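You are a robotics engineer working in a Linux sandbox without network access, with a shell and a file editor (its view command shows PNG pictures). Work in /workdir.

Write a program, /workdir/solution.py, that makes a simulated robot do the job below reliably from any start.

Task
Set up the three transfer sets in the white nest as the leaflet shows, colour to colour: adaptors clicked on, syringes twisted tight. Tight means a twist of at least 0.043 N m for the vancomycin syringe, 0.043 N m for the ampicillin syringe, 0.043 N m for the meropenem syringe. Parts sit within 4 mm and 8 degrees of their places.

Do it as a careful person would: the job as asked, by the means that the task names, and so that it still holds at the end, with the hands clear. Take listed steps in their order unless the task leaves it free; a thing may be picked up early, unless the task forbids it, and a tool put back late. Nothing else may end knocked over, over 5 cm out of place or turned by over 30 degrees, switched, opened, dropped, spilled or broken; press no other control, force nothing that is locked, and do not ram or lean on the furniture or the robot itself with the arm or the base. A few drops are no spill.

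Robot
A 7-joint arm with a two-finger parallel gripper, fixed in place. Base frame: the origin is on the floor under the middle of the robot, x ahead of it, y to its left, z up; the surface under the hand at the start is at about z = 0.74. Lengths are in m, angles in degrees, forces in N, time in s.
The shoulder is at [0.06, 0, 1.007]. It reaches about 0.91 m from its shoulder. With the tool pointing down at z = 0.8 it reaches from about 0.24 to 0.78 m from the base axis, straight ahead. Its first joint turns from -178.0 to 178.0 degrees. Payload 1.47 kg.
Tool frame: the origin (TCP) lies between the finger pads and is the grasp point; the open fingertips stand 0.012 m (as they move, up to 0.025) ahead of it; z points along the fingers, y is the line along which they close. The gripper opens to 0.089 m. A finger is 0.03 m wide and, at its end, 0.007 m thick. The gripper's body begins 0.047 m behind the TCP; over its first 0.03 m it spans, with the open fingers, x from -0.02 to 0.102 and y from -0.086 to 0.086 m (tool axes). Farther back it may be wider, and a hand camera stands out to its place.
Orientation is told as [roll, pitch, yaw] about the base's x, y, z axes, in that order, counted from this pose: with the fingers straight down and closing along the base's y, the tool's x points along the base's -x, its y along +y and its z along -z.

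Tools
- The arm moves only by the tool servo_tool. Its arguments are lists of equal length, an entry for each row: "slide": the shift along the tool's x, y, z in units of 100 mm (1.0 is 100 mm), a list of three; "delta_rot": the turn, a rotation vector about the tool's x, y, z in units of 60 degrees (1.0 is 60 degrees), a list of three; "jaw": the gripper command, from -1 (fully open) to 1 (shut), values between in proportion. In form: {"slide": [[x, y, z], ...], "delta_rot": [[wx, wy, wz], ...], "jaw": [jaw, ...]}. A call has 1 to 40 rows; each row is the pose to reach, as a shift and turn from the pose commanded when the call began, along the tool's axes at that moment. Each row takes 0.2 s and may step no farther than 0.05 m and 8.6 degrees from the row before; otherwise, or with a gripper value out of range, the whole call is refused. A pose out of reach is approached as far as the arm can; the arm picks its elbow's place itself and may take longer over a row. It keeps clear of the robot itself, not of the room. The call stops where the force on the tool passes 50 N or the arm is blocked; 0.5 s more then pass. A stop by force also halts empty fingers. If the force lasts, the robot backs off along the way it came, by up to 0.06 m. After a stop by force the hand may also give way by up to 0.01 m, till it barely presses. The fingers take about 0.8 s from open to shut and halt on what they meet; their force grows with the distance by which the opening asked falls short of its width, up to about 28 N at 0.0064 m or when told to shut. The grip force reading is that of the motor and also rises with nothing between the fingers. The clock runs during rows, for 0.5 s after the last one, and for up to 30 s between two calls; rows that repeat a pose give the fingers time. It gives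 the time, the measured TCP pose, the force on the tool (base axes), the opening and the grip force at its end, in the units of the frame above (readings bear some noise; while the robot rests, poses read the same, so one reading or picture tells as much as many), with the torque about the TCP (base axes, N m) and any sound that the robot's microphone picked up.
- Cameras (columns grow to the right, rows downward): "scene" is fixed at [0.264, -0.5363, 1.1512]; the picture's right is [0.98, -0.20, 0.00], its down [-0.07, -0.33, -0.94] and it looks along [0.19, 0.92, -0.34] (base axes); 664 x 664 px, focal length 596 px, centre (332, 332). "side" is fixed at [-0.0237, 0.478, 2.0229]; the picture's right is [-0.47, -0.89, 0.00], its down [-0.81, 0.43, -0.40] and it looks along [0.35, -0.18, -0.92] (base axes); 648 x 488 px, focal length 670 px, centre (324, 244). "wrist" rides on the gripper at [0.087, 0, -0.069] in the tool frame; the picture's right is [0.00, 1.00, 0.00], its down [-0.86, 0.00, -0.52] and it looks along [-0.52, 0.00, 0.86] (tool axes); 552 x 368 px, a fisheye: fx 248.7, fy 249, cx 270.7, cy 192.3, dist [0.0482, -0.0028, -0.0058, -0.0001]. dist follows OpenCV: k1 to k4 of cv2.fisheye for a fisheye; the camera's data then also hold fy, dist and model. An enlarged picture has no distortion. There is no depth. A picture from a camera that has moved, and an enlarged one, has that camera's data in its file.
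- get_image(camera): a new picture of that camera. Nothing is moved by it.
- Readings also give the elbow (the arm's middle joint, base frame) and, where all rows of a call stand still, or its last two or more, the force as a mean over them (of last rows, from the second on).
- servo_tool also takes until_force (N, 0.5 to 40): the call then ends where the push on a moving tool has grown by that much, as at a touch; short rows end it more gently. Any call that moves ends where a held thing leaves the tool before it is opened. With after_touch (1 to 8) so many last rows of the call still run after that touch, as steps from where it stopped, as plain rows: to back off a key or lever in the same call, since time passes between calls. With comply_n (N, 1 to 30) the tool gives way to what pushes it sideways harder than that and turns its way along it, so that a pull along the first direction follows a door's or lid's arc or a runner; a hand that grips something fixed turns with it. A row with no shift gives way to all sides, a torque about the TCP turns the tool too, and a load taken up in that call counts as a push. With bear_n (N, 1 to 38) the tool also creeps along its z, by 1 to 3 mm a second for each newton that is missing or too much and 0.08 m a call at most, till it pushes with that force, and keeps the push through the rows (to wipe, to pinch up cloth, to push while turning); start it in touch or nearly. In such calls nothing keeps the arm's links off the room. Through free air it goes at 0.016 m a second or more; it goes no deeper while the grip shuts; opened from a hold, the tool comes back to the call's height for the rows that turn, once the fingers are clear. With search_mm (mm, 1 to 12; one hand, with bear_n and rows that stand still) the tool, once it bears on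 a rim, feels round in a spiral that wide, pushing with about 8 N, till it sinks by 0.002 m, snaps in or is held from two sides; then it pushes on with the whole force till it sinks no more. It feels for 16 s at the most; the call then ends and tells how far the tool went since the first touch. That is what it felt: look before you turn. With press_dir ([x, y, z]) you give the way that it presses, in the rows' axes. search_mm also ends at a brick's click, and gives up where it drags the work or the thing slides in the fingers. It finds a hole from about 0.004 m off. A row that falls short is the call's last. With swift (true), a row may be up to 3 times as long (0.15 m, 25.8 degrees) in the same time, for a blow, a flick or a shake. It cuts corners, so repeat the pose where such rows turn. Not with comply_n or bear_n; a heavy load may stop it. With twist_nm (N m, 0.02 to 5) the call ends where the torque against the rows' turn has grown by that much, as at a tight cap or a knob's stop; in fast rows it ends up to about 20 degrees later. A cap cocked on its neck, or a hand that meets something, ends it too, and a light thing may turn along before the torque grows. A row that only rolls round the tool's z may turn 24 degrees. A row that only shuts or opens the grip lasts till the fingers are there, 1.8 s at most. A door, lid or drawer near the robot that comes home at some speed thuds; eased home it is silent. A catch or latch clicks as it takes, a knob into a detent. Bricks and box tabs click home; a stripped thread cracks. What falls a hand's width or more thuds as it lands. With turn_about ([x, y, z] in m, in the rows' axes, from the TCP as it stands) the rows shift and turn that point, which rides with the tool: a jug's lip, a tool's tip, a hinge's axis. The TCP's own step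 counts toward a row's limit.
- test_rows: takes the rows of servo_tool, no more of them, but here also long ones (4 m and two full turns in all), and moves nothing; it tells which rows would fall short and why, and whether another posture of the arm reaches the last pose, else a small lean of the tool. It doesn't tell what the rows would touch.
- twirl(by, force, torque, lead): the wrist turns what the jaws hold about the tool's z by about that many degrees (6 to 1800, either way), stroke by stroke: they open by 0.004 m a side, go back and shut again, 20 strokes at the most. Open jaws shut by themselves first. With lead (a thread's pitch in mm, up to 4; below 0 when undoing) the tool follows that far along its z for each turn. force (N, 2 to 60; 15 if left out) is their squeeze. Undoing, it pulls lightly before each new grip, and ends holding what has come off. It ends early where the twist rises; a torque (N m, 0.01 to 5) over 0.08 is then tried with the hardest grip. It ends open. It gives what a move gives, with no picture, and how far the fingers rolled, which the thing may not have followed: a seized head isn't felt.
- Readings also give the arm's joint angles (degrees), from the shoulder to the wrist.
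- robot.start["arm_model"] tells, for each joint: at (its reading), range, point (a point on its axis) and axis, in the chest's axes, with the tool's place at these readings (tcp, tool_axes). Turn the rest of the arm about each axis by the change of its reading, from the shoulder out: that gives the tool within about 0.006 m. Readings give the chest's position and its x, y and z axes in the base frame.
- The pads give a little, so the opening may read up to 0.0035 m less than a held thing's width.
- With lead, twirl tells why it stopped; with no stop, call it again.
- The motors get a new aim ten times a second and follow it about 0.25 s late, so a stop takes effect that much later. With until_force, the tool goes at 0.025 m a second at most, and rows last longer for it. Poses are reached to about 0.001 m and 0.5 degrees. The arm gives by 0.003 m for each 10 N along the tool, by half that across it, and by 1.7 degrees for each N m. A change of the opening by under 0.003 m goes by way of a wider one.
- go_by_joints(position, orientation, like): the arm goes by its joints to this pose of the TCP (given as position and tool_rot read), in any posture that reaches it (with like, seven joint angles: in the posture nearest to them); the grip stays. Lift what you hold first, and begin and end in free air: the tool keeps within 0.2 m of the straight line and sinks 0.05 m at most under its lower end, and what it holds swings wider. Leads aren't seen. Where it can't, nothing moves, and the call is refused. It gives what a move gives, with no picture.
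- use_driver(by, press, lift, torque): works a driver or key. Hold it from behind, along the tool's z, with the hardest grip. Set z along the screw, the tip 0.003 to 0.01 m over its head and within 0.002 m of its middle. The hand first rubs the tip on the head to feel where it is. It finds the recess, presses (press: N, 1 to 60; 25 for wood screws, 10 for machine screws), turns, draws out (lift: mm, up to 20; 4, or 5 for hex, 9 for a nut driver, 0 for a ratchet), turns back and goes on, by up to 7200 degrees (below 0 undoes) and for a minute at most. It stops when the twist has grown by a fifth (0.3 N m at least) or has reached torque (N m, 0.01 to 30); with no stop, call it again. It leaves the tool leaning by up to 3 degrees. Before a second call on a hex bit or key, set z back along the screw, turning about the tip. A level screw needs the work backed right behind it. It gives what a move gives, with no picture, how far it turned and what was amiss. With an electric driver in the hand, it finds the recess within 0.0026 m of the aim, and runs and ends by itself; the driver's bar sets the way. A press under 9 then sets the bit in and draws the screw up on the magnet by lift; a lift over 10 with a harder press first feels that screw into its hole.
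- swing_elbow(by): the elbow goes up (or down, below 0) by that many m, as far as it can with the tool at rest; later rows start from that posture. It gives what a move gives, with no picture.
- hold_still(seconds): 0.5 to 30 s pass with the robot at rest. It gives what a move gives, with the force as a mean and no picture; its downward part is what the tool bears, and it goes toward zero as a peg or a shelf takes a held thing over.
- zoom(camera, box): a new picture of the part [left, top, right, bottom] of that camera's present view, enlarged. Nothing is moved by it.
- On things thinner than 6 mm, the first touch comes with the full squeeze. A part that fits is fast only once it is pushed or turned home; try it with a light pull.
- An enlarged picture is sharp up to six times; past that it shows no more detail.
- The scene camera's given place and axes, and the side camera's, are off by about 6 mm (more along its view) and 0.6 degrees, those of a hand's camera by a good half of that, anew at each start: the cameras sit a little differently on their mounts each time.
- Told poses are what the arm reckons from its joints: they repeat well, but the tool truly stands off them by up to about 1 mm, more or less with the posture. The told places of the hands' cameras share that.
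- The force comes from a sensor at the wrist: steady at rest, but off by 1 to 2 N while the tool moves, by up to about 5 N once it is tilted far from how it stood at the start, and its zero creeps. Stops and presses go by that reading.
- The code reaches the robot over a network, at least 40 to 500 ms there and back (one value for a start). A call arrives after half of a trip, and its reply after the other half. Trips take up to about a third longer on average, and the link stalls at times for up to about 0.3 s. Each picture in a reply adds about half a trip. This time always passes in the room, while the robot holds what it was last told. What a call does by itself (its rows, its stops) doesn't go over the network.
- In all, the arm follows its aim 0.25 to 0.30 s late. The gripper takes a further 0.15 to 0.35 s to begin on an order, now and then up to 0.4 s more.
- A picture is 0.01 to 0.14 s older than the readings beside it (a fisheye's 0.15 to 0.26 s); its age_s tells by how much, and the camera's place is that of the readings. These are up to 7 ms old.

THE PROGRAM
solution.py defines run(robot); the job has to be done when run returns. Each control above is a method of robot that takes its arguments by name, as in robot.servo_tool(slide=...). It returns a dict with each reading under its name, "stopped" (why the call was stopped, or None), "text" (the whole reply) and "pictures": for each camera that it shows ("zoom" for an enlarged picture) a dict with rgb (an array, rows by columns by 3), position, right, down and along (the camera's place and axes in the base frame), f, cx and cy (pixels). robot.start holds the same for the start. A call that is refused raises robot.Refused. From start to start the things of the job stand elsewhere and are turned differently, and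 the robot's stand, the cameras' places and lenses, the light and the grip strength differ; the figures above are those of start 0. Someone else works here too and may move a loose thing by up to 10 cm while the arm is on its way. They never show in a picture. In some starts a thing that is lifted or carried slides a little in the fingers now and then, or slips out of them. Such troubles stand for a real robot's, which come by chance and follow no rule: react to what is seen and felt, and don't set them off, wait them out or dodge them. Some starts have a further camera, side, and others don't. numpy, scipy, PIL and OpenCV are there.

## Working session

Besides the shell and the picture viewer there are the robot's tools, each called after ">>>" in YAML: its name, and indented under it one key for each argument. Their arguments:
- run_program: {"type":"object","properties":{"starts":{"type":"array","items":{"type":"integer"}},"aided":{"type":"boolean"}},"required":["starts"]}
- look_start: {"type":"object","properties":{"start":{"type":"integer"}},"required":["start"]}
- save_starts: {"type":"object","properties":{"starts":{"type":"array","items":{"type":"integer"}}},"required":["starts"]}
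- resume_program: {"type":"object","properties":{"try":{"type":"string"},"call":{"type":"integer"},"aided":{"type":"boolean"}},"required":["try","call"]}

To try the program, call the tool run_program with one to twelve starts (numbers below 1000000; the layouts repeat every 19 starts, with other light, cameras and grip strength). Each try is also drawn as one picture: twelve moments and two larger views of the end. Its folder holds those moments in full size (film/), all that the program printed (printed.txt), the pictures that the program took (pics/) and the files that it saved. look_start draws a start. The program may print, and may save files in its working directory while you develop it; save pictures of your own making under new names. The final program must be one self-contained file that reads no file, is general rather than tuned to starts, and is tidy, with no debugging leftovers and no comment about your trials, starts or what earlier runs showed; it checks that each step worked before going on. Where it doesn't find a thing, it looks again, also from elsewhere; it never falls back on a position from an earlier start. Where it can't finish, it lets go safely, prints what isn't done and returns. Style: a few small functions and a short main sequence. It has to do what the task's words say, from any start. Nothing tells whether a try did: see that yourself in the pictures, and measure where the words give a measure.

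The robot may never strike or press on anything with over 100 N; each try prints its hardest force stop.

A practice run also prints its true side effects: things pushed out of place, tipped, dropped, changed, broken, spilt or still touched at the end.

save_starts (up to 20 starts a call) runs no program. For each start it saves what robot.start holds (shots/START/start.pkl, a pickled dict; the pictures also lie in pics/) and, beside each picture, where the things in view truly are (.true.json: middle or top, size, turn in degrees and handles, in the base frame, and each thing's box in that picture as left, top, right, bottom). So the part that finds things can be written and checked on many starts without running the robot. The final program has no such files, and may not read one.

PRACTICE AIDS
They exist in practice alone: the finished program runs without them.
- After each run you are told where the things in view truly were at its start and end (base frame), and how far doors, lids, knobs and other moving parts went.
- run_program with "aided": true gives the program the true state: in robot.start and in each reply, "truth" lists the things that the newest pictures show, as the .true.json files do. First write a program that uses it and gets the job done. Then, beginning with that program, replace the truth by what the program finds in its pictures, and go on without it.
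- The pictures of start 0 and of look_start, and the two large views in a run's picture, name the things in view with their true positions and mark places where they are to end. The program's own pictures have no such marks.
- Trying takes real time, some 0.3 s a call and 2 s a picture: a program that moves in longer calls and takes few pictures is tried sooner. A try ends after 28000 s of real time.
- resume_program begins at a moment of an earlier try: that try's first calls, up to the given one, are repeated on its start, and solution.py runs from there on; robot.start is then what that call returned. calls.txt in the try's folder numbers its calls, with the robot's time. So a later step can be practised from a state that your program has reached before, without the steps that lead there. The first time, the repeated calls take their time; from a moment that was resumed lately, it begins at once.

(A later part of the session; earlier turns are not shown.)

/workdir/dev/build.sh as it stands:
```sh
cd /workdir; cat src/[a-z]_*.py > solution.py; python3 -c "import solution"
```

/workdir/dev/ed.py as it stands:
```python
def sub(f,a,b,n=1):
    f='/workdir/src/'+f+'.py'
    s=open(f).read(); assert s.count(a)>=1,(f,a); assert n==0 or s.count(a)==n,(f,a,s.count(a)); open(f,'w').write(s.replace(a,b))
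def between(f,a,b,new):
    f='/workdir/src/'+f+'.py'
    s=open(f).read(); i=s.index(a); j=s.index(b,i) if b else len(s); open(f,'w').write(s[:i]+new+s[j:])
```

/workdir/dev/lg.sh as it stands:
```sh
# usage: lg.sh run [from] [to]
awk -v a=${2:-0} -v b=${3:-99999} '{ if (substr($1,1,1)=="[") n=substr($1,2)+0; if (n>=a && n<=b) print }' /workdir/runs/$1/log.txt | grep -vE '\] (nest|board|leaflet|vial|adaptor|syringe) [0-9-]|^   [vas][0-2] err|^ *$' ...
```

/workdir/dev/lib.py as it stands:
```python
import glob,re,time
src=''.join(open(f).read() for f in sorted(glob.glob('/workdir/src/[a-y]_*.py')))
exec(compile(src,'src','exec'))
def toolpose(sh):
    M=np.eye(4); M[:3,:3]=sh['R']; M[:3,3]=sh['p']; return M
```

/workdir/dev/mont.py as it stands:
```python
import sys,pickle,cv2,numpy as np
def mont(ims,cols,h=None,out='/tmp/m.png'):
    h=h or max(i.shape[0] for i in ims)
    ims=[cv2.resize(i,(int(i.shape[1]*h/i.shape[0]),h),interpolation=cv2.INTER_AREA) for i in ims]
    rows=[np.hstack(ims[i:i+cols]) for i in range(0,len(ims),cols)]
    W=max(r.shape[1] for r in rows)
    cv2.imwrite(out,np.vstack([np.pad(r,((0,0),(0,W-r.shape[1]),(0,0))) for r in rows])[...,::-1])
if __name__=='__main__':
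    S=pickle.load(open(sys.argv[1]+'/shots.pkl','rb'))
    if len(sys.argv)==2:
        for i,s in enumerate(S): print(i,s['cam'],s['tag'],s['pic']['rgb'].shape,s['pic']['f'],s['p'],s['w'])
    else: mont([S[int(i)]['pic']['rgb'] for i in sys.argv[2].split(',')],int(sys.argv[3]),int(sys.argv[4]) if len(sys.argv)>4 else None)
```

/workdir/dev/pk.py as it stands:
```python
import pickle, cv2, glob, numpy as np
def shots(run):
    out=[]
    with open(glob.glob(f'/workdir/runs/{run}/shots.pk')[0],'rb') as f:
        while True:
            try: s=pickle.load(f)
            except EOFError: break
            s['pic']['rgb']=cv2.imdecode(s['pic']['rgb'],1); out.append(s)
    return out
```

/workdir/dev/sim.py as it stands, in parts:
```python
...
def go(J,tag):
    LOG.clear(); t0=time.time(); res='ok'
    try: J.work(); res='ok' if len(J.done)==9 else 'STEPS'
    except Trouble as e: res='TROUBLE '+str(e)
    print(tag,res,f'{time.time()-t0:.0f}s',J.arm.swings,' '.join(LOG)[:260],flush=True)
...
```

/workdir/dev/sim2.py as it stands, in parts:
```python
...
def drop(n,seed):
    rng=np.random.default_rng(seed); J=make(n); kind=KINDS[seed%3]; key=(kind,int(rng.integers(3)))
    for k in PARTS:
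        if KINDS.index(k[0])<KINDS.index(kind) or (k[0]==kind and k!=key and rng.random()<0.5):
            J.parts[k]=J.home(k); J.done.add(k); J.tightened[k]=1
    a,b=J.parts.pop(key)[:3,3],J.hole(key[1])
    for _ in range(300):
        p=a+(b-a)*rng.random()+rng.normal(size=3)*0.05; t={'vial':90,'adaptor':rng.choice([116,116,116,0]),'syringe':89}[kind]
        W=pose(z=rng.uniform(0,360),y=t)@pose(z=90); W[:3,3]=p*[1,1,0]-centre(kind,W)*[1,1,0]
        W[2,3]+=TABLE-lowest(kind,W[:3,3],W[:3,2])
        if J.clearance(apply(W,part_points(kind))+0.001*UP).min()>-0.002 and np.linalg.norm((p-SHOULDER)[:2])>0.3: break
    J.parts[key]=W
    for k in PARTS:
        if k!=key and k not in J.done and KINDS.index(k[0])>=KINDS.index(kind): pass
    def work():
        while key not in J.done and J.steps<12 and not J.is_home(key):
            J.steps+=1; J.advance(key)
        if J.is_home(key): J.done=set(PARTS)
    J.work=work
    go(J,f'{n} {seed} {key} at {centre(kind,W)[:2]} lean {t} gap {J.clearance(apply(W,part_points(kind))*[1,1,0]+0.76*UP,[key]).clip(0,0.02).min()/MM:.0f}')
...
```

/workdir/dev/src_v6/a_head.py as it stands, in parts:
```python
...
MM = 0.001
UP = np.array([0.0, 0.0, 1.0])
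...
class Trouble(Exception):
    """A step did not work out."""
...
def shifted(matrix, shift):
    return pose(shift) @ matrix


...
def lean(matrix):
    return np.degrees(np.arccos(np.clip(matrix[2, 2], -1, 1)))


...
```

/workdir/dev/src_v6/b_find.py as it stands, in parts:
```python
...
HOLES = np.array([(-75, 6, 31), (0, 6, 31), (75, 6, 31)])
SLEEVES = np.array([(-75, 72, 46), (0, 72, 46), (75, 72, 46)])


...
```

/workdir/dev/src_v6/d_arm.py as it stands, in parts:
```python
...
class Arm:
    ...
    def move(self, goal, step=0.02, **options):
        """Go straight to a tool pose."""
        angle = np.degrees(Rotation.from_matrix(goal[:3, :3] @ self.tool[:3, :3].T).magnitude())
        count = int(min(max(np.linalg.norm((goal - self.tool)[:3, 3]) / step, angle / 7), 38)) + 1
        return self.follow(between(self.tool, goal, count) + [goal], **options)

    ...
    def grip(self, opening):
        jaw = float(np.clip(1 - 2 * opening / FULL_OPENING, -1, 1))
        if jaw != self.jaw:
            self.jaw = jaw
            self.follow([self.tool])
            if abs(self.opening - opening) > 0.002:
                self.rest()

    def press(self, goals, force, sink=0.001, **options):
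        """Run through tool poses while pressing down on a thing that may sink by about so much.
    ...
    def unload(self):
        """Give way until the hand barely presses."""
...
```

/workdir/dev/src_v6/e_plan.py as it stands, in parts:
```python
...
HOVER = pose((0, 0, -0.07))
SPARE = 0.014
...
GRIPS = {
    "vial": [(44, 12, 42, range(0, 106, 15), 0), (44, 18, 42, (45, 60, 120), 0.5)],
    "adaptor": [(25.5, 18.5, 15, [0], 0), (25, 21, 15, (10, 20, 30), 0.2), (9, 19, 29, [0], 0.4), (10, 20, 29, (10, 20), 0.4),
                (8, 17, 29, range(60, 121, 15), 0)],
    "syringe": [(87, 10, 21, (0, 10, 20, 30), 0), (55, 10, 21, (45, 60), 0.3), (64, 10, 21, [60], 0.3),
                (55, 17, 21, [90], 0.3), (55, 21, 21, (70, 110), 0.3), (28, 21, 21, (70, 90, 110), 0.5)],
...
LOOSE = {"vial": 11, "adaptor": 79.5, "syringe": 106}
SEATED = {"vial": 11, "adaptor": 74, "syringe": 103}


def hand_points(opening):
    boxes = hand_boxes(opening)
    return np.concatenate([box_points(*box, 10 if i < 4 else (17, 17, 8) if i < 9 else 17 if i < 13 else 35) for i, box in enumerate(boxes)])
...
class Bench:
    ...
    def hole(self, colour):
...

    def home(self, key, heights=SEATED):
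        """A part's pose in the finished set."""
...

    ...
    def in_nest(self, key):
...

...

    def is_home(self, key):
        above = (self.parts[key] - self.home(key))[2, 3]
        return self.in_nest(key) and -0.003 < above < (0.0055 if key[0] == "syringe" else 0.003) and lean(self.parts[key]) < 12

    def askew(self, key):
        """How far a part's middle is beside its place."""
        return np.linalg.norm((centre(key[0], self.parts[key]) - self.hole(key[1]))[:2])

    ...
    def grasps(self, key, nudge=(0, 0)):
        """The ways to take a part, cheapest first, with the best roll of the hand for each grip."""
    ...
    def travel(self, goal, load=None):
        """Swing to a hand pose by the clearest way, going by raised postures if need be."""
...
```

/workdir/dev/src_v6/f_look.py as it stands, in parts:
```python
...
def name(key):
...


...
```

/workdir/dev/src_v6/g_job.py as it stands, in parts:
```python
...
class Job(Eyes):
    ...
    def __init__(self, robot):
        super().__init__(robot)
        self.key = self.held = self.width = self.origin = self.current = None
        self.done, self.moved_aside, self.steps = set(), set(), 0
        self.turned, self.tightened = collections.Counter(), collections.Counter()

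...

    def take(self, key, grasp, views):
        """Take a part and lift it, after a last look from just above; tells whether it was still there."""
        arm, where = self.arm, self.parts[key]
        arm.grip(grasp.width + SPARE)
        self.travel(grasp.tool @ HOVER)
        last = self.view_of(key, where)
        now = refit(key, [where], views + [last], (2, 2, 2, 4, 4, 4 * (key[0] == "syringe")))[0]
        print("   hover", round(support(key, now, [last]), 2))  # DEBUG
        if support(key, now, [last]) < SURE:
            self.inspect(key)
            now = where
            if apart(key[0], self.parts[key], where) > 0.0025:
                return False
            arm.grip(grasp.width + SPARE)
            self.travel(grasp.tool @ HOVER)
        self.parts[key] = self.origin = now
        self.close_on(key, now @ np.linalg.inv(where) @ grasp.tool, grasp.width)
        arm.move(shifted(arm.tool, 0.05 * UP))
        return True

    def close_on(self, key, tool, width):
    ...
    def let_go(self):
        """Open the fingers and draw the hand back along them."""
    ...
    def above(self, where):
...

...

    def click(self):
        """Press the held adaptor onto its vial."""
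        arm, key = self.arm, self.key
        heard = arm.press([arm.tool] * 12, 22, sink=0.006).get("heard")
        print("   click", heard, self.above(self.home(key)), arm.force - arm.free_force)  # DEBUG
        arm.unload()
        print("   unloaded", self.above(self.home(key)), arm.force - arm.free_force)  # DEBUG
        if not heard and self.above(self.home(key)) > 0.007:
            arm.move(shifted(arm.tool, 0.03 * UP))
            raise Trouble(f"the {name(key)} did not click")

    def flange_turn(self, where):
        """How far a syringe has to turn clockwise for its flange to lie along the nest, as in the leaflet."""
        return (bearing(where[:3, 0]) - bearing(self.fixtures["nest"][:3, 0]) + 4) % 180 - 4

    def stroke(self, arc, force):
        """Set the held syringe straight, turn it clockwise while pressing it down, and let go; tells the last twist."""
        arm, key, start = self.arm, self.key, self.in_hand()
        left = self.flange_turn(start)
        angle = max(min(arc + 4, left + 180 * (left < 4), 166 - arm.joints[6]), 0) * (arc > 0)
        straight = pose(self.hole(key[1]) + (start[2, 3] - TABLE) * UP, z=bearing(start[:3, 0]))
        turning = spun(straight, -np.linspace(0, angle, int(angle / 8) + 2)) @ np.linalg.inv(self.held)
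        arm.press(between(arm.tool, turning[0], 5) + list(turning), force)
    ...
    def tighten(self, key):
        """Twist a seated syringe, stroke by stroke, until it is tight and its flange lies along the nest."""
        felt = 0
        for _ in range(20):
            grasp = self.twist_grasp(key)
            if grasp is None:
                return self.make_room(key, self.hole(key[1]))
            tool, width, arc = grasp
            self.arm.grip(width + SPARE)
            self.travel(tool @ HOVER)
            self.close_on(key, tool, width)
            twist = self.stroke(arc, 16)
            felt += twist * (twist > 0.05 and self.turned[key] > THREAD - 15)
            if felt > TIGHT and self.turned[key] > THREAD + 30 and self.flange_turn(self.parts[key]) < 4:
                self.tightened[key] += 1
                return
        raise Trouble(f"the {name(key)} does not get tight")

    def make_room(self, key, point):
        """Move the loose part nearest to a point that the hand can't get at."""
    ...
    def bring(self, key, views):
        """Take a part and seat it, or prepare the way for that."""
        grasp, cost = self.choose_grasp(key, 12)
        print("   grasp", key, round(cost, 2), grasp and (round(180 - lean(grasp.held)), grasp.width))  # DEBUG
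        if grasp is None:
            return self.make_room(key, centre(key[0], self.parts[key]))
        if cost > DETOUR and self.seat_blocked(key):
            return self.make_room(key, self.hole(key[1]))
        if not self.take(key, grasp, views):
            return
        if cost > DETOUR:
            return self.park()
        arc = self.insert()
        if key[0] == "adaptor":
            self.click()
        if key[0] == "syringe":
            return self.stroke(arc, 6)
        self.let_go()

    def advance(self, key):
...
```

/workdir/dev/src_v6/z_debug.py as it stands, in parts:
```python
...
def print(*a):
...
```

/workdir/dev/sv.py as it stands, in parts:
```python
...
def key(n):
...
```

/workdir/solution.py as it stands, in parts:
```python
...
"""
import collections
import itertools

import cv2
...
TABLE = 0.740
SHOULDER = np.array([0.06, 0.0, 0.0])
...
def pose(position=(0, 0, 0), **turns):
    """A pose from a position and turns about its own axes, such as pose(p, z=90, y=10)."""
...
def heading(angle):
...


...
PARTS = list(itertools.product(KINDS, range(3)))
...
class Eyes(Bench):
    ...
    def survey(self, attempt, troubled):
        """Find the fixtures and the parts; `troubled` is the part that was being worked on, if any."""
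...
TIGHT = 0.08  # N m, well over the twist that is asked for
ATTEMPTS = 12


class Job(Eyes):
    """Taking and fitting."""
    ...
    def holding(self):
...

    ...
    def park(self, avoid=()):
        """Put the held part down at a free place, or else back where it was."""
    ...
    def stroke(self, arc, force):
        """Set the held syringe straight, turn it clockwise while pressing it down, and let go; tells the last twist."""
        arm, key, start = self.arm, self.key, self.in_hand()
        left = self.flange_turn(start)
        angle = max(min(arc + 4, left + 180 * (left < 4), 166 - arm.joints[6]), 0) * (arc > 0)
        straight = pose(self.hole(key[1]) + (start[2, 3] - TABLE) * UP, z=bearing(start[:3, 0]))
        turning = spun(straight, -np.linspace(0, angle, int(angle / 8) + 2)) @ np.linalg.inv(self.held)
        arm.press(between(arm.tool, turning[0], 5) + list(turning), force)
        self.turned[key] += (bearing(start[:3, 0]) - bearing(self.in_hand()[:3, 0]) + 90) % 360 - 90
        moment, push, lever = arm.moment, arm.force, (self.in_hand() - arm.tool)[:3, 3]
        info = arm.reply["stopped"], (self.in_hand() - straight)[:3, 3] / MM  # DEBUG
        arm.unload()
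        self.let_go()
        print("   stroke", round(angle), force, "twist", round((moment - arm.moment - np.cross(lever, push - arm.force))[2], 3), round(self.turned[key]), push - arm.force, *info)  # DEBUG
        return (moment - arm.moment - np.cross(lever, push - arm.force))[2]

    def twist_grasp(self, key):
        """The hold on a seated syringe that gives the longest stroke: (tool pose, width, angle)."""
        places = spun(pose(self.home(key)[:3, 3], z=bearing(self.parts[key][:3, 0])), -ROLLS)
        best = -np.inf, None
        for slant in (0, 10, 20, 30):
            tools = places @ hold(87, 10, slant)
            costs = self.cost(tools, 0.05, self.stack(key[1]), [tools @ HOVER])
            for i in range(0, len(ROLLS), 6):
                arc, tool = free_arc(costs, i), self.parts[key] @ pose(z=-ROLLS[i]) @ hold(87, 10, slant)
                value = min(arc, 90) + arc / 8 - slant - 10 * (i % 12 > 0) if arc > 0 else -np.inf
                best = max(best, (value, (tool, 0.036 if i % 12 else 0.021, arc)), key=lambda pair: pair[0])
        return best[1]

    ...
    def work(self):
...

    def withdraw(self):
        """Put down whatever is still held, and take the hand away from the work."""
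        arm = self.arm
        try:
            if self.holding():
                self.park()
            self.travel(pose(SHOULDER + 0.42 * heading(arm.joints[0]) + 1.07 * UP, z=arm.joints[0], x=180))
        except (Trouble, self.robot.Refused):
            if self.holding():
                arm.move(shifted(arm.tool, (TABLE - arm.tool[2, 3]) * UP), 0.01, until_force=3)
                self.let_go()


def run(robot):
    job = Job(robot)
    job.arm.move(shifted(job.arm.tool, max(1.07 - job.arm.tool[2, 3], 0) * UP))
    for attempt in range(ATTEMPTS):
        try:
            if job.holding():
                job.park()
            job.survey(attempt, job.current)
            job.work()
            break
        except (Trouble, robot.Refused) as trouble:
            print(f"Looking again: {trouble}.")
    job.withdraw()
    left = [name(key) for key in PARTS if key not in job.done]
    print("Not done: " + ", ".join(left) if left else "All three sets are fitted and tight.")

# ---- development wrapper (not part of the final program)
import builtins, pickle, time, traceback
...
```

View /workdir/runs/033_start55/film.png

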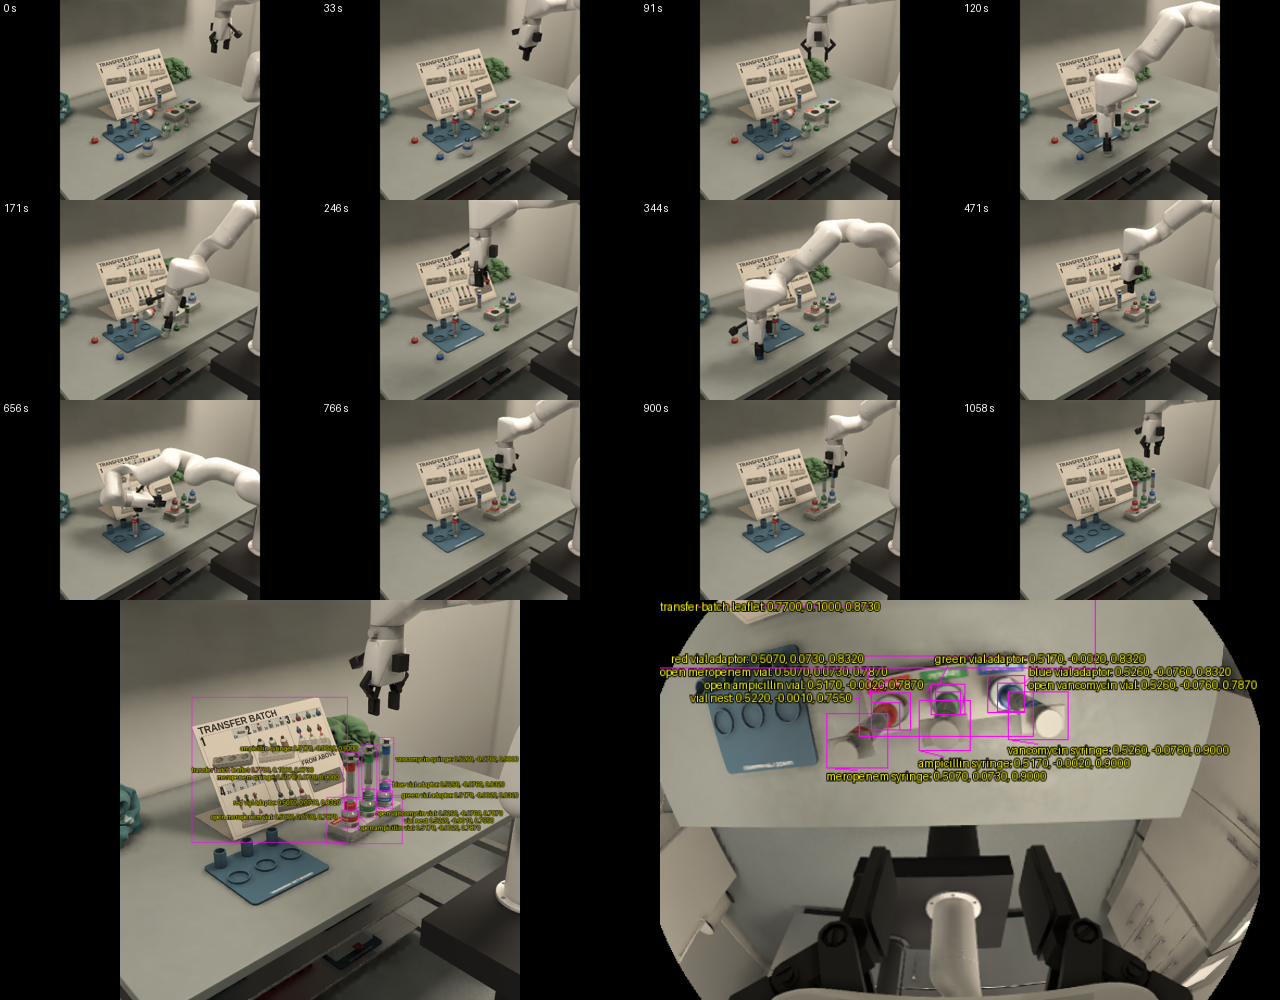

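```bash
cd /workdir; grep -c 'click snap' runs/03[23]*/log.txt runs/027*/log.txt | tr '\n' ' '; echo; grep 'click' runs/03[23]*/log.txt runs/027*/log.txt | grep -v 'click snap' | cut -c1-200; sed -n 400,412p runs/033_start55/calls.txt | cut -c1-250; cd dev; cat > t19.py <<'E'
from sv import *
import sys
S=shots(sys.argv[1]); last=None
for s in S:
    T={key(t['name']):t for t in s['truth'] or []}
    c=int(sys.argv[2])
    row=[(T[k]['yaw'],T[k]['tilt'],T[k]['centre'][2]) if k in T else None for k in [('vial',c),('adaptor',c),('syringe',c)]]
    if s['n']>=int(sys.argv[3]) and row!=last and row[0] and row[1]: print(s['n'],row); last=row
E
python3 t19.py 033_start55 2 395
```

```text
runs/032_start38/log.txt:2 runs/032_start39/log.txt:0 runs/032_start41/log.txt:3 runs/032_start42/log.txt:3 runs/032_start43/log.txt:0 runs/032_start44/log.txt:3 runs/032_start45/log.txt:3 runs/032_start46/log.txt:3 runs/032_start48/log.txt:3 runs/032_start50/log.txt:3 runs/032_start51/log.txt:3 runs/032_start53/log.txt:3 runs/033_start38/log.txt:3 runs/033_start39/log.txt:3 runs/033_start40/log.txt:3 runs/033_start43/log.txt:3 runs/033_start47/log.txt:3 runs/033_start49/log.txt:3 runs/033_start52/log.txt:3 runs/033_start54/log.txt:3 runs/033_start55/log.txt:2 runs/033_start56/log.txt:3 runs/033_start57/log.txt:3 runs/033_start58/log.txt:3 runs/027_start20/log.txt:3 runs/027_start21/log.txt:3 runs/027_start27/log.txt:3 runs/027_start28/log.txt:3 runs/027_start30/log.txt:3 runs/027_start31/log.txt:0 runs/027_start32/log.txt:3 runs/027_start33/log.txt:3 runs/027_start34/log.txt:3 runs/027_start35/log.txt:3 runs/027_start36/log.txt:3 runs/027_start37/log.txt:3 
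runs/033_start55/log.txt:[407 650.7s p101]    click None 0.001026090876747543 [ 1.7  1.2 21.5]
400 639.3 s zoom
401 640.9 s zoom
402 642.4 s servo_tool
403 643.5 s servo_tool
404 644.6 s servo_tool
405 645.6 s servo_tool
406 647.6 s servo_tool
407 650.7 s servo_tool
408 653.0 s servo_tool
409 654.3 s servo_tool
410 656.0 s servo_tool
411 657.2 s servo_tool
412 658.7 s go_by_joints
400 [(-153.0, 0, 0.787), (126.0, 0, 0.874), (-173.0, 0, 0.803)]
415 [(-153.0, 0, 0.787), (125.0, 1, 0.835), (-173.0, 0, 0.803)]
576 [(-153.0, 0, 0.787), (125.0, 1, 0.835), (-128.0, 0, 0.938)]
581 [(-153.0, 0, 0.788), (126.0, 0, 0.835), (-128.0, 0, 0.906)]
590 [(-153.0, 0, 0.787), (125.0, 1, 0.833), (97.0, 1, 0.903)]
618 [(165.0, 0, 0.787), (81.0, 0, 0.832), (97.0, 0, 0.9)]
```

```bash
cd /workdir; sh dev/lg.sh 033_start55 395 640 | grep -vE 'nest votes|backing' | cut -c1-170 | awk '$1<425 || $1>565'; grep -h 'click snap' runs/03[23]*/log.txt | sed -E 's/.*snap (-?0\.[0-9]{4}|[-0-9.e]+)[0-9]* \[ *([-0-9.]+) +([-0-9.]+) +([-0-9.]+) *\]/\1:\4/' | tr '\n' ' '; echo; grep -h 'unloaded' runs/03[23]*/log.txt | sed -E 's/.*unloaded (-?0\.[0-9]{4})[0-9]* .*/\1/' | cut -c1-30| tr '\n' ' '
```

```text
396 p99 TAKEN a2 err [0.6 0.3 -0.3] lean 115.8/116 w 0.0288 held [-0.0069 0. 0.0188] 104.9
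400 p100 in hand 0.71 [0.2 -0.1 0.4] 0.0
400 p100 HOLD a2 err [0.1 0.3 -1.4] lean 0.0/0 q [33.9 52.8 -2.4 75.6 -39.6 115.6 147.]
406 p101 touch gap 0.0003
407 p101 click None 0.0010 [1.7 1.2 21.5]
408 p101 unloaded 0.0012 [-0.5 -0.3 2.9]
420 p105 INSPECT a2 err [0.7 1. -0.6] lean 0.5/1
568 p134 hover 0.79
573 p134 TAKEN s2 err [0.4 0.7 -0.9] lean 0.2/0 yaw 0 w 0.0208 held [0.0004 0. 0.0971] 179.9
576 p135 in hand 0.84 [-0.1 -0.1 0.5] -0.1
576 p135 HOLD s2 err [0.8 0.9 0.6] lean 0.4/0 yaw -0 q [15.9 -3.2 -6.5 118.7 -0.3 64.7 -42.3]
581 p137 in hand 0.83 [-0. -0.2 0.2] -0.1
581 p137 HOLD s2 err [0.4 1. 0.4] lean 0.2/0 yaw -0 q [15.8 -2.1 -6.4 123.1 -0.2 58.6 -42.3]
581 p137 touch gap 0.0034
581 p137 TEXT mean force: [-1.72, -0.03, 8.54] | joint angles: [15.5, -3.4, -6.0, 124.9, -0.5, 57.0, -42.0] | the tool went since the first touch: [-0.0039, 0.0001, -0.00
582 p137 * servo_tool stopped in row 3: it sank and bears again, or is held from two sides; the commanded pose is now the measured o snap [0.1, -0.1, 1.2] 
582 p137 search gap 0.0023 [-0.0011 0.0003]
586 p137 stroke 135 6 twist 0.011 135 [-0.7 -0.6 5.3] None [-0.6461 -0.861 -1.731]
595 p141 INSPECT s2 err [1.2 0.8 0.2] lean 0.6/1 yaw -0
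605 p141 stroke 180 16 twist 0.019 314 [-2.1 0.8 16.] None [-0.122 0.9484 -3.]
614 p141 stroke 180 16 twist 0.109 494 [-1.5 0.1 16.4] None [0.2304 0.4319 -1.6962]
623 p145 INSPECT s2 err [0.6 0.2 -0.3] lean 0.1/0 yaw 0
631 p149 INSPECT s0 err [0.7 0.5 -0.1] lean 0.1/0 yaw -0
639 p153 INSPECT s1 err [0.5 0.5 -0.5] lean 0.2/0 yaw -1
640 p153 All three sets are fitted and tight.
640 p153 real 1647 cpu 115
-0.0022:21.9 -0.0033:21.7 -0.0038:21.4 -0.0018:22.7 -0.0013:22.9 -0.0007:22.6 -0.0020:22.6 -0.0015:23.9 -0.0011:22.5 -0.0025:23.6 -0.0019:23.9 -0.0011:22.6 -0.0014:22.6 -0.0010:22.5 -0.0024:23. -0.0015:22.5 -0.0015:22.2 -0.0018:22.4 -0.0019:22.1 -0.0022:22.6 -0.0018:22.7 -0.0012:23.3 -0.0035:22.7 -0.0014:22.8 -0.0005:22.2 -0.0037:21.9 -0.0014:22.3 -0.0007:22. -0.0024:21.2 -0.0024:22.3 -0.0008:24.4 -0.0033:22.1 -0.0015:21.1 -0.0018:21.8 -0.0010:22.8 -0.0020:22.4 -0.0023:22.3 -0.0019:22. -0.0006:22.5 -0.0008:22.1 -0.0004:23. -0.0001:22.2 -0.0010:23.4 -0.0011:23.6 -0.0026:22.2 -0.0024:22.1 -0.0026:21.5 -0.0018:22.5 -0.0010:22.1 -0.0004:22.1 -0.0033:22.3 -0.0019:22.7 -0.0026:22.4 -0.0036:21.7 -0.0030:22.1 -0.0013:22.4 -0.0013:21.1 -0.0014:21.4 -0.0033:22.6 -0.0033:22.4 -0.0046:23.9 -0.0002:22.5 -0.0002:22.8 -0.0003:22.3 
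-0.0020 -0.0032 -0.0036 -0.0021 -0.0011 -0.0006 -0.0017 -0.0015 -0.0010 -0.0024 -0.0018 -0.0010 -0.0012 -0.0008 -0.0023 -0.0014 -0.0014 -0.0018 -0.0019 -0.0021 -0.0018 -0.0012 -0.0035 -0.0014 -0.0004 -0.0035 -0.0013 -0.0008 -0.0020 -0.0025 -0.0008 -0.0031 -0.0014 -0.0018 -0.0008 -0.0019 -0.0020 -0.0018 -0.0005 -0.0008 -0.0002 -0.0002 -0.0009 -0.0007 -0.0027 -0.0024 -0.0028 -0.0015 -0.0009 -0.0003 -0.0033 -0.0018 -0.0025 -0.0035 -0.0032 0.0012 -0.0013 -0.0012 -0.0010 -0.0031 -0.0031 -0.0044 -0.0002 -0.0001 -0.0004 
```

```bash
cd /workdir/dev; grep -v ' ok ' /tmp/s2.txt | cut -c1-170; cat lib.py | head -20; cat ed.py; for r in ../runs/0{1[5-9],2,3}*; do grep -l thud $r/log.txt 2>/dev/null; done | tr '\n' ' '
```

```text
6 19 ('adaptor', 1) at [0.403 0.499] lean 116 gap 8 TROUBLE the green adaptor can't be reached 24s 27 s0:0 park s2:0 park a0:0 park
8 25 ('adaptor', 1) at [0.634 0.347] lean 116 gap 1 TROUBLE the green adaptor can't be reached 1s 4 
10 30 ('vial', 0) at [0.605 0.219] lean 90 gap 0 TROUBLE the blue vial can't be reached 6s 8 a2:10 park
10 31 ('adaptor', 1) at [0.52  0.182] lean 116 gap 9 TROUBLE the green adaptor can't be reached 6s 8 s1:0 park
11 34 ('adaptor', 0) at [0.442 0.498] lean 116 gap 3 TROUBLE the blue adaptor can't be reached 17s 21 a1:0 park s1:0 park
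12 36 ('vial', 1) at [0.685 0.22 ] lean 90 gap 8 TROUBLE the green vial can't be reached 13s 10 s0:0 park
14 42 ('vial', 0) at [0.571 0.461] lean 90 gap 0 TROUBLE the blue vial can't be reached 1s 3 
15 46 ('adaptor', 1) at [0.661 0.104] lean 116 gap 8 TROUBLE the green adaptor can't be reached 26s 15 s1:90 park s2:0 park
15 47 ('syringe', 0) at [0.847 0.319] lean 89 gap 17 TROUBLE the blue syringe can't be reached 1s 3 
16 49 ('adaptor', 0) at [0.546 0.196] lean 116 gap 12 TROUBLE the blue adaptor can't be reached 9s 10 s1:0 park
3 66 ('vial', 2) at [0.298 0.673] lean 90 gap 5 TROUBLE the red vial can't be reached 36s 24 v0:60 park s0:0 park s2:0 park
5 74 ('syringe', 0) at [0.638 0.198] lean 89 gap 0 TROUBLE the blue syringe can't be reached 1s 3 
6 75 ('vial', 1) at [0.408 0.504] lean 90 gap 0 TROUBLE the green vial can't be reached 38s 32 a1:0 park s0:0 park s2:10 park a0:0 park
7 78 ('vial', 2) at [0.669 0.12 ] lean 90 gap 0 TROUBLE the red vial can't be reached 16s 16 v0:0 park v1:0 park
17 108 ('vial', 0) at [ 0.502 -0.147] lean 90 gap 3 TROUBLE the blue vial can't be reached 1s 2 
import glob,re,time
src=''.join(open(f).read() for f in sorted(glob.glob('/workdir/src/[a-y]_*.py')))
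exec(compile(src,'src','exec'))
def toolpose(sh):
    M=np.eye(4); M[:3,:3]=sh['R']; M[:3,3]=sh['p']; return M
def sub(f,a,b,n=1):
    f='/workdir/src/'+f+'.py'
    s=open(f).read(); assert s.count(a)>=1,(f,a); assert n==0 or s.count(a)==n,(f,a,s.count(a)); open(f,'w').write(s.replace(a,b))
def between(f,a,b,new):
    f='/workdir/src/'+f+'.py'
    s=open(f).read(); i=s.index(a); j=s.index(b,i) if b else len(s); open(f,'w').write(s[:i]+new+s[j:])
../runs/023_start31/log.txt ../runs/023_start32/log.txt ../runs/023_start33/log.txt ../runs/023_start34/log.txt ../runs/023_start35/log.txt ../runs/033_start55/log.txt 
```

```bash
cd /workdir/dev; export OMP_NUM_THREADS=1 OPENBLAS_NUM_THREADS=1; cat > t20.py <<'E'
from sim2 import *
import lib
extra=eval(sys.argv[1])
for k,v in extra.items(): GRIPS[k]+=v
for seed in map(int,sys.argv[2:]): drop(sorted(L)[seed//3%len(L)],seed)
E
G='{"vial":[(16,18,42,range(45,136,15),1),(72,21,20,range(45,121,15),1)],"adaptor":[(32,21,15,range(75,136,15),1),(2,21,29,range(45,136,15),1)]}'
(timeout 500 python3 t20.py "$G" 19 25 30 31 34 36 42 > /tmp/a.txt 2>&1 & timeout 500 python3 t20.py "$G" 46 49 66 75 78 108 > /tmp/b.txt 2>&1; wait); cat /tmp/a.txt /tmp/b.txt | cut -c1-200
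```

```text
6 19 ('adaptor', 1) at [0.403 0.499] lean 116 gap 8 ok 16s 11 a1:120 park a1:60
8 25 ('adaptor', 1) at [0.634 0.347] lean 116 gap 1 TROUBLE the green adaptor can't be reached 3s 4 
10 30 ('vial', 0) at [0.605 0.219] lean 90 gap 0 TROUBLE the blue vial can't be reached 11s 8 a2:10 park
10 31 ('adaptor', 1) at [0.52  0.182] lean 116 gap 9 ok 19s 11 a1:118 park a1:60
11 34 ('adaptor', 0) at [0.442 0.498] lean 116 gap 3 ok 17s 11 a0:114 park a0:60
12 36 ('vial', 1) at [0.685 0.22 ] lean 90 gap 8 ok 20s 12 v1:105 park v1:45
14 42 ('vial', 0) at [0.571 0.461] lean 90 gap 0 ok 18s 15 v0:60 park v0:45
15 46 ('adaptor', 1) at [0.661 0.104] lean 116 gap 8 ok 16s 10 a1:132 park a1:60
16 49 ('adaptor', 0) at [0.546 0.196] lean 116 gap 12 ok 17s 10 a0:105 park a0:60
3 66 ('vial', 2) at [0.298 0.673] lean 90 gap 5 TROUBLE the red vial can't be reached 55s 22 v0:45 park s0:0 park s2:0 park
6 75 ('vial', 1) at [0.408 0.504] lean 90 gap 0 ok 20s 11 v1:60 park v1:30
7 78 ('vial', 2) at [0.669 0.12 ] lean 90 gap 0 ok 15s 12 v0:0 park v2:90
17 108 ('vial', 0) at [ 0.502 -0.147] lean 90 gap 3 ok 22s 12 v0:60 park v0:30
```

```bash
cd /workdir/dev; export OMP_NUM_THREADS=1 OPENBLAS_NUM_THREADS=1; 
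(timeout 280 python3 t20.py '{"adaptor":[(4,20,29,range(45,136,15),1)]}' 19 31 34 46 49 > /tmp/a.txt 2>&1;  timeout 280 python3 t20.py '{"adaptor":[(38,24,15,(90,105,120),1)]}' 19 25 31 34 46 49 >> /tmp/a.txt 2>&1 )& (timeout 280 python3 t20.py '{"vial":[(16,18,42,range(45,136,15),1)]}' 36 42 75 78 108 > /tmp/b.txt 2>&1; timeout 280 python3 t20.py '{"vial":[(76,19,20,(60,75,90,105),1)]}' 36 42 75 78 108 >> /tmp/b.txt 2>&1); wait; cat /tmp/a.txt /tmp/b.txt | cut -c1-170
```

```text
6 19 ('adaptor', 1) at [0.403 0.499] lean 116 gap 8 TROUBLE the green adaptor can't be reached 35s 27 s0:0 park s2:0 park a0:0 park
10 31 ('adaptor', 1) at [0.52  0.182] lean 116 gap 9 TROUBLE the green adaptor can't be reached 10s 8 s1:0 park
11 34 ('adaptor', 0) at [0.442 0.498] lean 116 gap 3 TROUBLE the blue adaptor can't be reached 23s 21 a1:0 park s1:0 park
15 46 ('adaptor', 1) at [0.661 0.104] lean 116 gap 8 ok 14s 10 a1:131 park a1:60
16 49 ('adaptor', 0) at [0.546 0.196] lean 116 gap 12 ok 15s 13 a0:120 park a0:60
6 19 ('adaptor', 1) at [0.403 0.499] lean 116 gap 8 ok 13s 11 a1:120 park a1:60
8 25 ('adaptor', 1) at [0.634 0.347] lean 116 gap 1 TROUBLE the green adaptor can't be reached 2s 4 
10 31 ('adaptor', 1) at [0.52  0.182] lean 116 gap 9 TROUBLE the green adaptor can't be reached 8s 8 s1:0 park
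11 34 ('adaptor', 0) at [0.442 0.498] lean 116 gap 3 ok 15s 13 a0:120 park a0:60
15 46 ('adaptor', 1) at [0.661 0.104] lean 116 gap 8 TROUBLE the green adaptor can't be reached 29s 15 s1:90 park s2:0 park
16 49 ('adaptor', 0) at [0.546 0.196] lean 116 gap 12 TROUBLE the blue adaptor can't be reached 10s 10 s1:0 park
12 36 ('vial', 1) at [0.685 0.22 ] lean 90 gap 8 ok 17s 12 v1:105 park v1:45
14 42 ('vial', 0) at [0.571 0.461] lean 90 gap 0 ok 16s 15 v0:60 park v0:45
6 75 ('vial', 1) at [0.408 0.504] lean 90 gap 0 ok 18s 11 v1:60 park v1:30
7 78 ('vial', 2) at [0.669 0.12 ] lean 90 gap 0 TROUBLE the red vial can't be reached 22s 16 v0:0 park v1:0 park
17 108 ('vial', 0) at [ 0.502 -0.147] lean 90 gap 3 ok 18s 12 v0:60 park v0:30
12 36 ('vial', 1) at [0.685 0.22 ] lean 90 gap 8 TROUBLE the green vial can't be reached 14s 10 s0:0 park
14 42 ('vial', 0) at [0.571 0.461] lean 90 gap 0 TROUBLE the blue vial can't be reached 2s 3 
6 75 ('vial', 1) at [0.408 0.504] lean 90 gap 0 TROUBLE the green vial can't be reached 50s 32 a1:0 park s0:0 park s2:10 park a0:0 park
7 78 ('vial', 2) at [0.669 0.12 ] lean 90 gap 0 ok 12s 12 v0:0 park v2:90
17 108 ('vial', 0) at [ 0.502 -0.147] lean 90 gap 3 ok 16s 11 v0:117 park v0:30
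```

```bash
cd /workdir/dev; cat > e7.py <<'E'
from ed import *
sub('e_plan','''    "vial": [(44, 12, 42, range(0, 106, 15), 0), (44, 18, 42, (45, 60, 120), 0.5)],''',
'''    "vial": [(44, 12, 42, range(0, 106, 15), 0), (44, 18, 42, (45, 60, 120), 0.5), (16, 18, 42, range(45, 136, 15), 1)],''')
sub('e_plan','''                (8, 17, 29, range(60, 121, 15), 0)],''','''                (8, 17, 29, range(60, 121, 15), 0), (4, 20, 29, range(75, 136, 15), 1), (38, 24, 15, (105, 120), 1.5)],''')
sub('e_plan','''SEATED = {"vial": 11, "adaptor": 74, "syringe": 103}
''','''SEATED = {"vial": 11, "adaptor": 74, "syringe": 103}

# How far above its place a part may stand (mm) and need no more than a press or a twist.
LEEWAY = {"vial": 3, "adaptor": 7, "syringe": 5.5}
''')
between('e_plan','    def is_home(self, key):','    def askew','''    def proud(self, key):
        """How far a part stands above its place."""
        return (self.parts[key] - self.home(key))[2, 3]

    def is_home(self, key):
        return self.in_nest(key) and -3 < self.proud(key) / MM < LEEWAY[key[0]] and lean(self.parts[key]) < 12

''')
sub('g_job','self.tightened','self.fastened',0)
between('g_job','    def click(self):','    def flange_turn','''    def click(self):
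        """Press the held adaptor onto its vial and let go. One click proves it fast; so do three silent presses."""
        arm, key = self.arm, self.key
        heard = arm.press([arm.tool] * 12, 22, sink=0.006).get("heard")
        print("   click", heard, self.above(self.home(key)), arm.force - arm.free_force)  # DEBUG
        arm.unload()
        if not heard and self.above(self.home(key)) > LEEWAY["adaptor"] * MM:
            arm.move(shifted(arm.tool, 0.03 * UP))
            raise Trouble(f"the {name(key)} did not click")
        self.fastened[key] += 3 if heard else 1
        self.let_go()

    def press_again(self, key):
        """Take an adaptor that sits on its vial from above, and press it."""
        grasp = next((grasp for grasp in self.grasps(key) if lean(grasp.held) > 145), None)
        if grasp is None:
            return self.make_room(key, self.hole(key[1]))
        self.hover(grasp.tool, grasp.width)
        self.close_on(key, grasp.tool, grasp.width)
        self.click()

''')
sub('g_job','''    def take(self, key, grasp, views):''','''    def hover(self, tool, width):
        """Bring the open fingers to just short of a grasp."""
        self.arm.grip(width + SPARE)
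        self.travel(tool @ HOVER)

    def take(self, key, grasp, views):''')
sub('g_job','''        arm.grip(grasp.width + SPARE)
        self.travel(grasp.tool @ HOVER)
        last''','''        self.hover(grasp.tool, grasp.width)
        last''')
sub('g_job','''            arm.grip(grasp.width + SPARE)
            self.travel(grasp.tool @ HOVER)
''','''            self.hover(grasp.tool, grasp.width)
''')
sub('g_job','''            self.arm.grip(width + SPARE)
            self.travel(tool @ HOVER)
''','''            self.hover(tool, width)
''')
sub('g_job','''        if key[0] == "adaptor":
            self.click()
        if key[0] == "syringe":
            return self.stroke(arc, 6)
        self.let_go()
''','''        if key[0] == "vial":
            self.let_go()
        elif key[0] == "adaptor":
            self.click()
        else:
            self.stroke(arc, 6)
''')
sub('g_job','''        elif key[0] == "syringe" and self.fastened''','''        elif key[0] == "adaptor" and (self.fastened[key] < 3 or self.proud(key) > 0.003):
            self.press_again(key)
        elif key[0] == "syringe" and self.fastened''')
E
python3 e7.py; sed -i 's/tightened/fastened/g; s/J.fastened\[k\]=1/J.fastened[k]=3/' sim2.py; grep -n "fastened" ../src/*; grep -n "self.done" ../src/*
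```

```text
../src/g_job.py:17:        self.turned, self.fastened = collections.Counter(), collections.Counter()
../src/g_job.py:168:        self.fastened[key] += 3 if heard else 1
../src/g_job.py:226:                self.fastened[key] += 1
../src/g_job.py:268:            self.turned[key] = self.fastened[key] = 0
../src/g_job.py:270:        elif key[0] == "adaptor" and (self.fastened[key] < 3 or self.proud(key) > 0.003):
../src/g_job.py:272:        elif key[0] == "syringe" and self.fastened[key] < (3 if self.askew(key) > 0.0027 else 1):
../src/g_job.py:282:                return 2 if self.fastened[key] else 0, 0
../src/g_job.py:16:        self.done, self.moved_aside, self.steps = set(), set(), 0
../src/g_job.py:273:            self.done -= {("syringe", colour) for colour in range(3)}
../src/g_job.py:276:            self.done.add(key)
../src/g_job.py:287:        self.done = {key for key in self.done if key in self.parts and self.is_home(key)}
../src/g_job.py:288:        self.done |= {(BELOW[kind], colour) for kind, colour in self.parts if kind in BELOW and self.is_home((kind, colour))}
../src/g_job.py:289:        left = [key for key in PARTS if key not in self.done]
../src/g_job.py:299:        while len(self.done) < len(PARTS) and self.steps < 80:
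```

```bash
cd /workdir/dev; cat > e8.py <<'E'
from ed import *
between('g_job','''        print("   stroke", round(angle)''','''    def twist_grasp''','''        twist = (moment - arm.moment - np.cross(lever, push - arm.force))[2]
        print("   stroke", round(angle), force, "twist", round(twist, 3), round(self.turned[key]), push - arm.force, *info)  # DEBUG
        return twist

''')
between('g_job','''    def withdraw(self):''',None,'''    def withdraw(self):
        """Put down whatever is still held, if need be right below, and take the hand away from the work."""
        arm = self.arm
        with contextlib.suppress(*SETBACKS, self.robot.Refused):
            if self.holding():
                self.park()
        with contextlib.suppress(*SETBACKS, self.robot.Refused):
            if self.holding():
                arm.move(shifted(arm.tool, (TABLE - arm.tool[2, 3]) * UP), 0.01, until_force=3)
                self.let_go()
            self.travel(pose(SHOULDER + 0.42 * heading(arm.joints[0]) + HIGH * UP, z=arm.joints[0], x=180))


def run(robot):
    job = Job(robot)
    job.arm.move(shifted(job.arm.tool, max(HIGH - job.arm.tool[2, 3], 0) * UP))
    for attempt in range(ATTEMPTS):
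        try:
            if job.holding():
                job.park()
            job.survey(attempt, job.current)
            job.work()
            break
        except (*SETBACKS, robot.Refused) as trouble:
            traceback.print_exc(file=_log) if not isinstance(trouble, Trouble) else 0  # DEBUG
            print(f"Looking again: {trouble}.")
    job.withdraw()
    left = [name(key) for key in PARTS if key not in job.done]
    print("Not done: " + ", ".join(left) if left else "All three sets are fitted and tight.")
''')
sub('g_job','''ATTEMPTS = 12
''','''HIGH = 1.07  # a height of the hand that is clear of the work
ATTEMPTS = 12
SETBACKS = (Trouble, ValueError, LookupError, cv2.error)  # a fit without data raises one of the last three
''')
sub('a_head','import collections\n','import collections\nimport contextlib\n')
E
python3 e8.py
cat > final.sh <<'E'
cd /workdir; cat src/[a-y]_*.py | grep -v '# DEBUG' > solution.py; python3 -c "import solution"
E
sh final.sh; cd /workdir; python3 - <<'E'
import ast,re
s=open('solution.py').read(); t=ast.parse(s)
names=[n.name for n in ast.walk(t) if isinstance(n,(ast.FunctionDef,ast.ClassDef))]+[x.id for n in t.body if isinstance(n,ast.Assign) for tg in n.targets for x in ast.walk(tg) if isinstance(x,ast.Name)]
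print([n for n in names if len(re.findall(r'\b'+n+r'\b',s))<2])
print(len(names),len(s.splitlines()),max(map(len,s.splitlines())),sum(len(l)>120 for l in s.splitlines()))
print(sorted(((n.end_lineno-n.lineno+1,n.name) for n in ast.walk(t) if isinstance(n,ast.FunctionDef)),reverse=True)[:12])
E
python3 -m pyflakes solution.py 2>&1 | head
```

```text
['SLEEVES']
214 1568 149 42
[(33, 'fit'), (29, 'measure_part'), (28, 'insert'), (26, 'find_part'), (22, 'parking'), (21, 'travel'), (20, 'agreement'), (18, 'survey'), (18, 'solve'), (18, 'overview'), (18, 'measure_held'), (18, 'bring')]
python3.13: No module named pyflakes
```

```bash
cd /workdir/dev; python3 - <<'E'
from ed import *
sub('b_find','SLEEVES = np.array([(-75, 72, 46), (0, 72, 46), (75, 72, 46)])\n','')
E
export OMP_NUM_THREADS=1 OPENBLAS_NUM_THREADS=1; (python3 sim.py 0 1 8 9 > /tmp/a.txt 2>&1 & python3 sim.py 13 14 17 18 > /tmp/b.txt 2>&1; wait); cut -c1-200 /tmp/a.txt /tmp/b.txt; sh build.sh; cp -r ../src src_v7
```

```text
0 ok 31s 86 v2:0 v1:0 v0:0 a0:0 a1:0 a2:10 s2:0 ~30 ~154 ~26 ~154 ~26 ~154 ~26 s0:20 ~30 ~154 ~26 ~154 ~26 ~154 ~26 s1:30 ~34 ~146 ~154 ~26 ~154 ~26
1 ok 34s 91 v0:0 v1:0 v2:0 a0:0 a1:10 a2:0 s0:10 ~124 ~41 !reach ~154 ~26 !reach ~154 ~26 s1:10 ~109 ~71 ~94 ~86 ~94 ~86 s2:0 ~135 ~180 ~180
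8 ok 43s 89 v2:0 v1:0 v0:75 park v0:60 a0:0 a1:0 a2:0 s0:0 ~180 ~180 ~180 s2:0 ~165 ~180 ~180 s1:10 ~30 ~180 ~180 ~180
9 ok 30s 84 v0:15 v1:0 v2:0 a0:10 a2:0 a1:0 s0:10 ~34 ~116 ~94 ~86 ~94 ~86 s2:0 ~165 ~180 ~180 s1:0 ~165 ~180 ~180
13 ok 33s 85 v0:0 v2:0 v1:0 a2:0 a0:0 a1:10 s1:0 ~90 ~180 ~180 ~180 s0:0 ~45 ~180 ~180 ~180 s2:45 ~0 ~180 ~180 ~180
14 ok 32s 100 v0:15 v2:0 v1:15 a0:10 a1:0 a2:0 s0:10 ~49 !reach ~124 ~7 ~79 !reach ~94 ~7 ~79 !reach ~94 ~7 s2:0 ~15 ~169 ~11 ~169 ~11 ~169 ~11 s1:0 ~15 ~169 ~11 ~169 ~11 ~169 ~11
17 ok 43s 89 v0:0 v1:0 v2:75 park v2:45 a0:0 a1:0 a2:0 s1:0 ~105 ~180 ~180 ~180 s0:0 ~135 ~180 ~180 s2:0 ~135 ~180 ~180
18 ok 45s 98 v2:0 v1:0 v0:0 a0:0 a1:0 a2:10 s2:0 ~15 ~169 ~11 ~169 ~11 ~169 ~11 s0:0 ~30 ~154 ~26 ~154 ~26 ~154 ~26 s1:110 park s1:70 ~0 ~154 ~26 ~154 ~26 ~154 ~26
```

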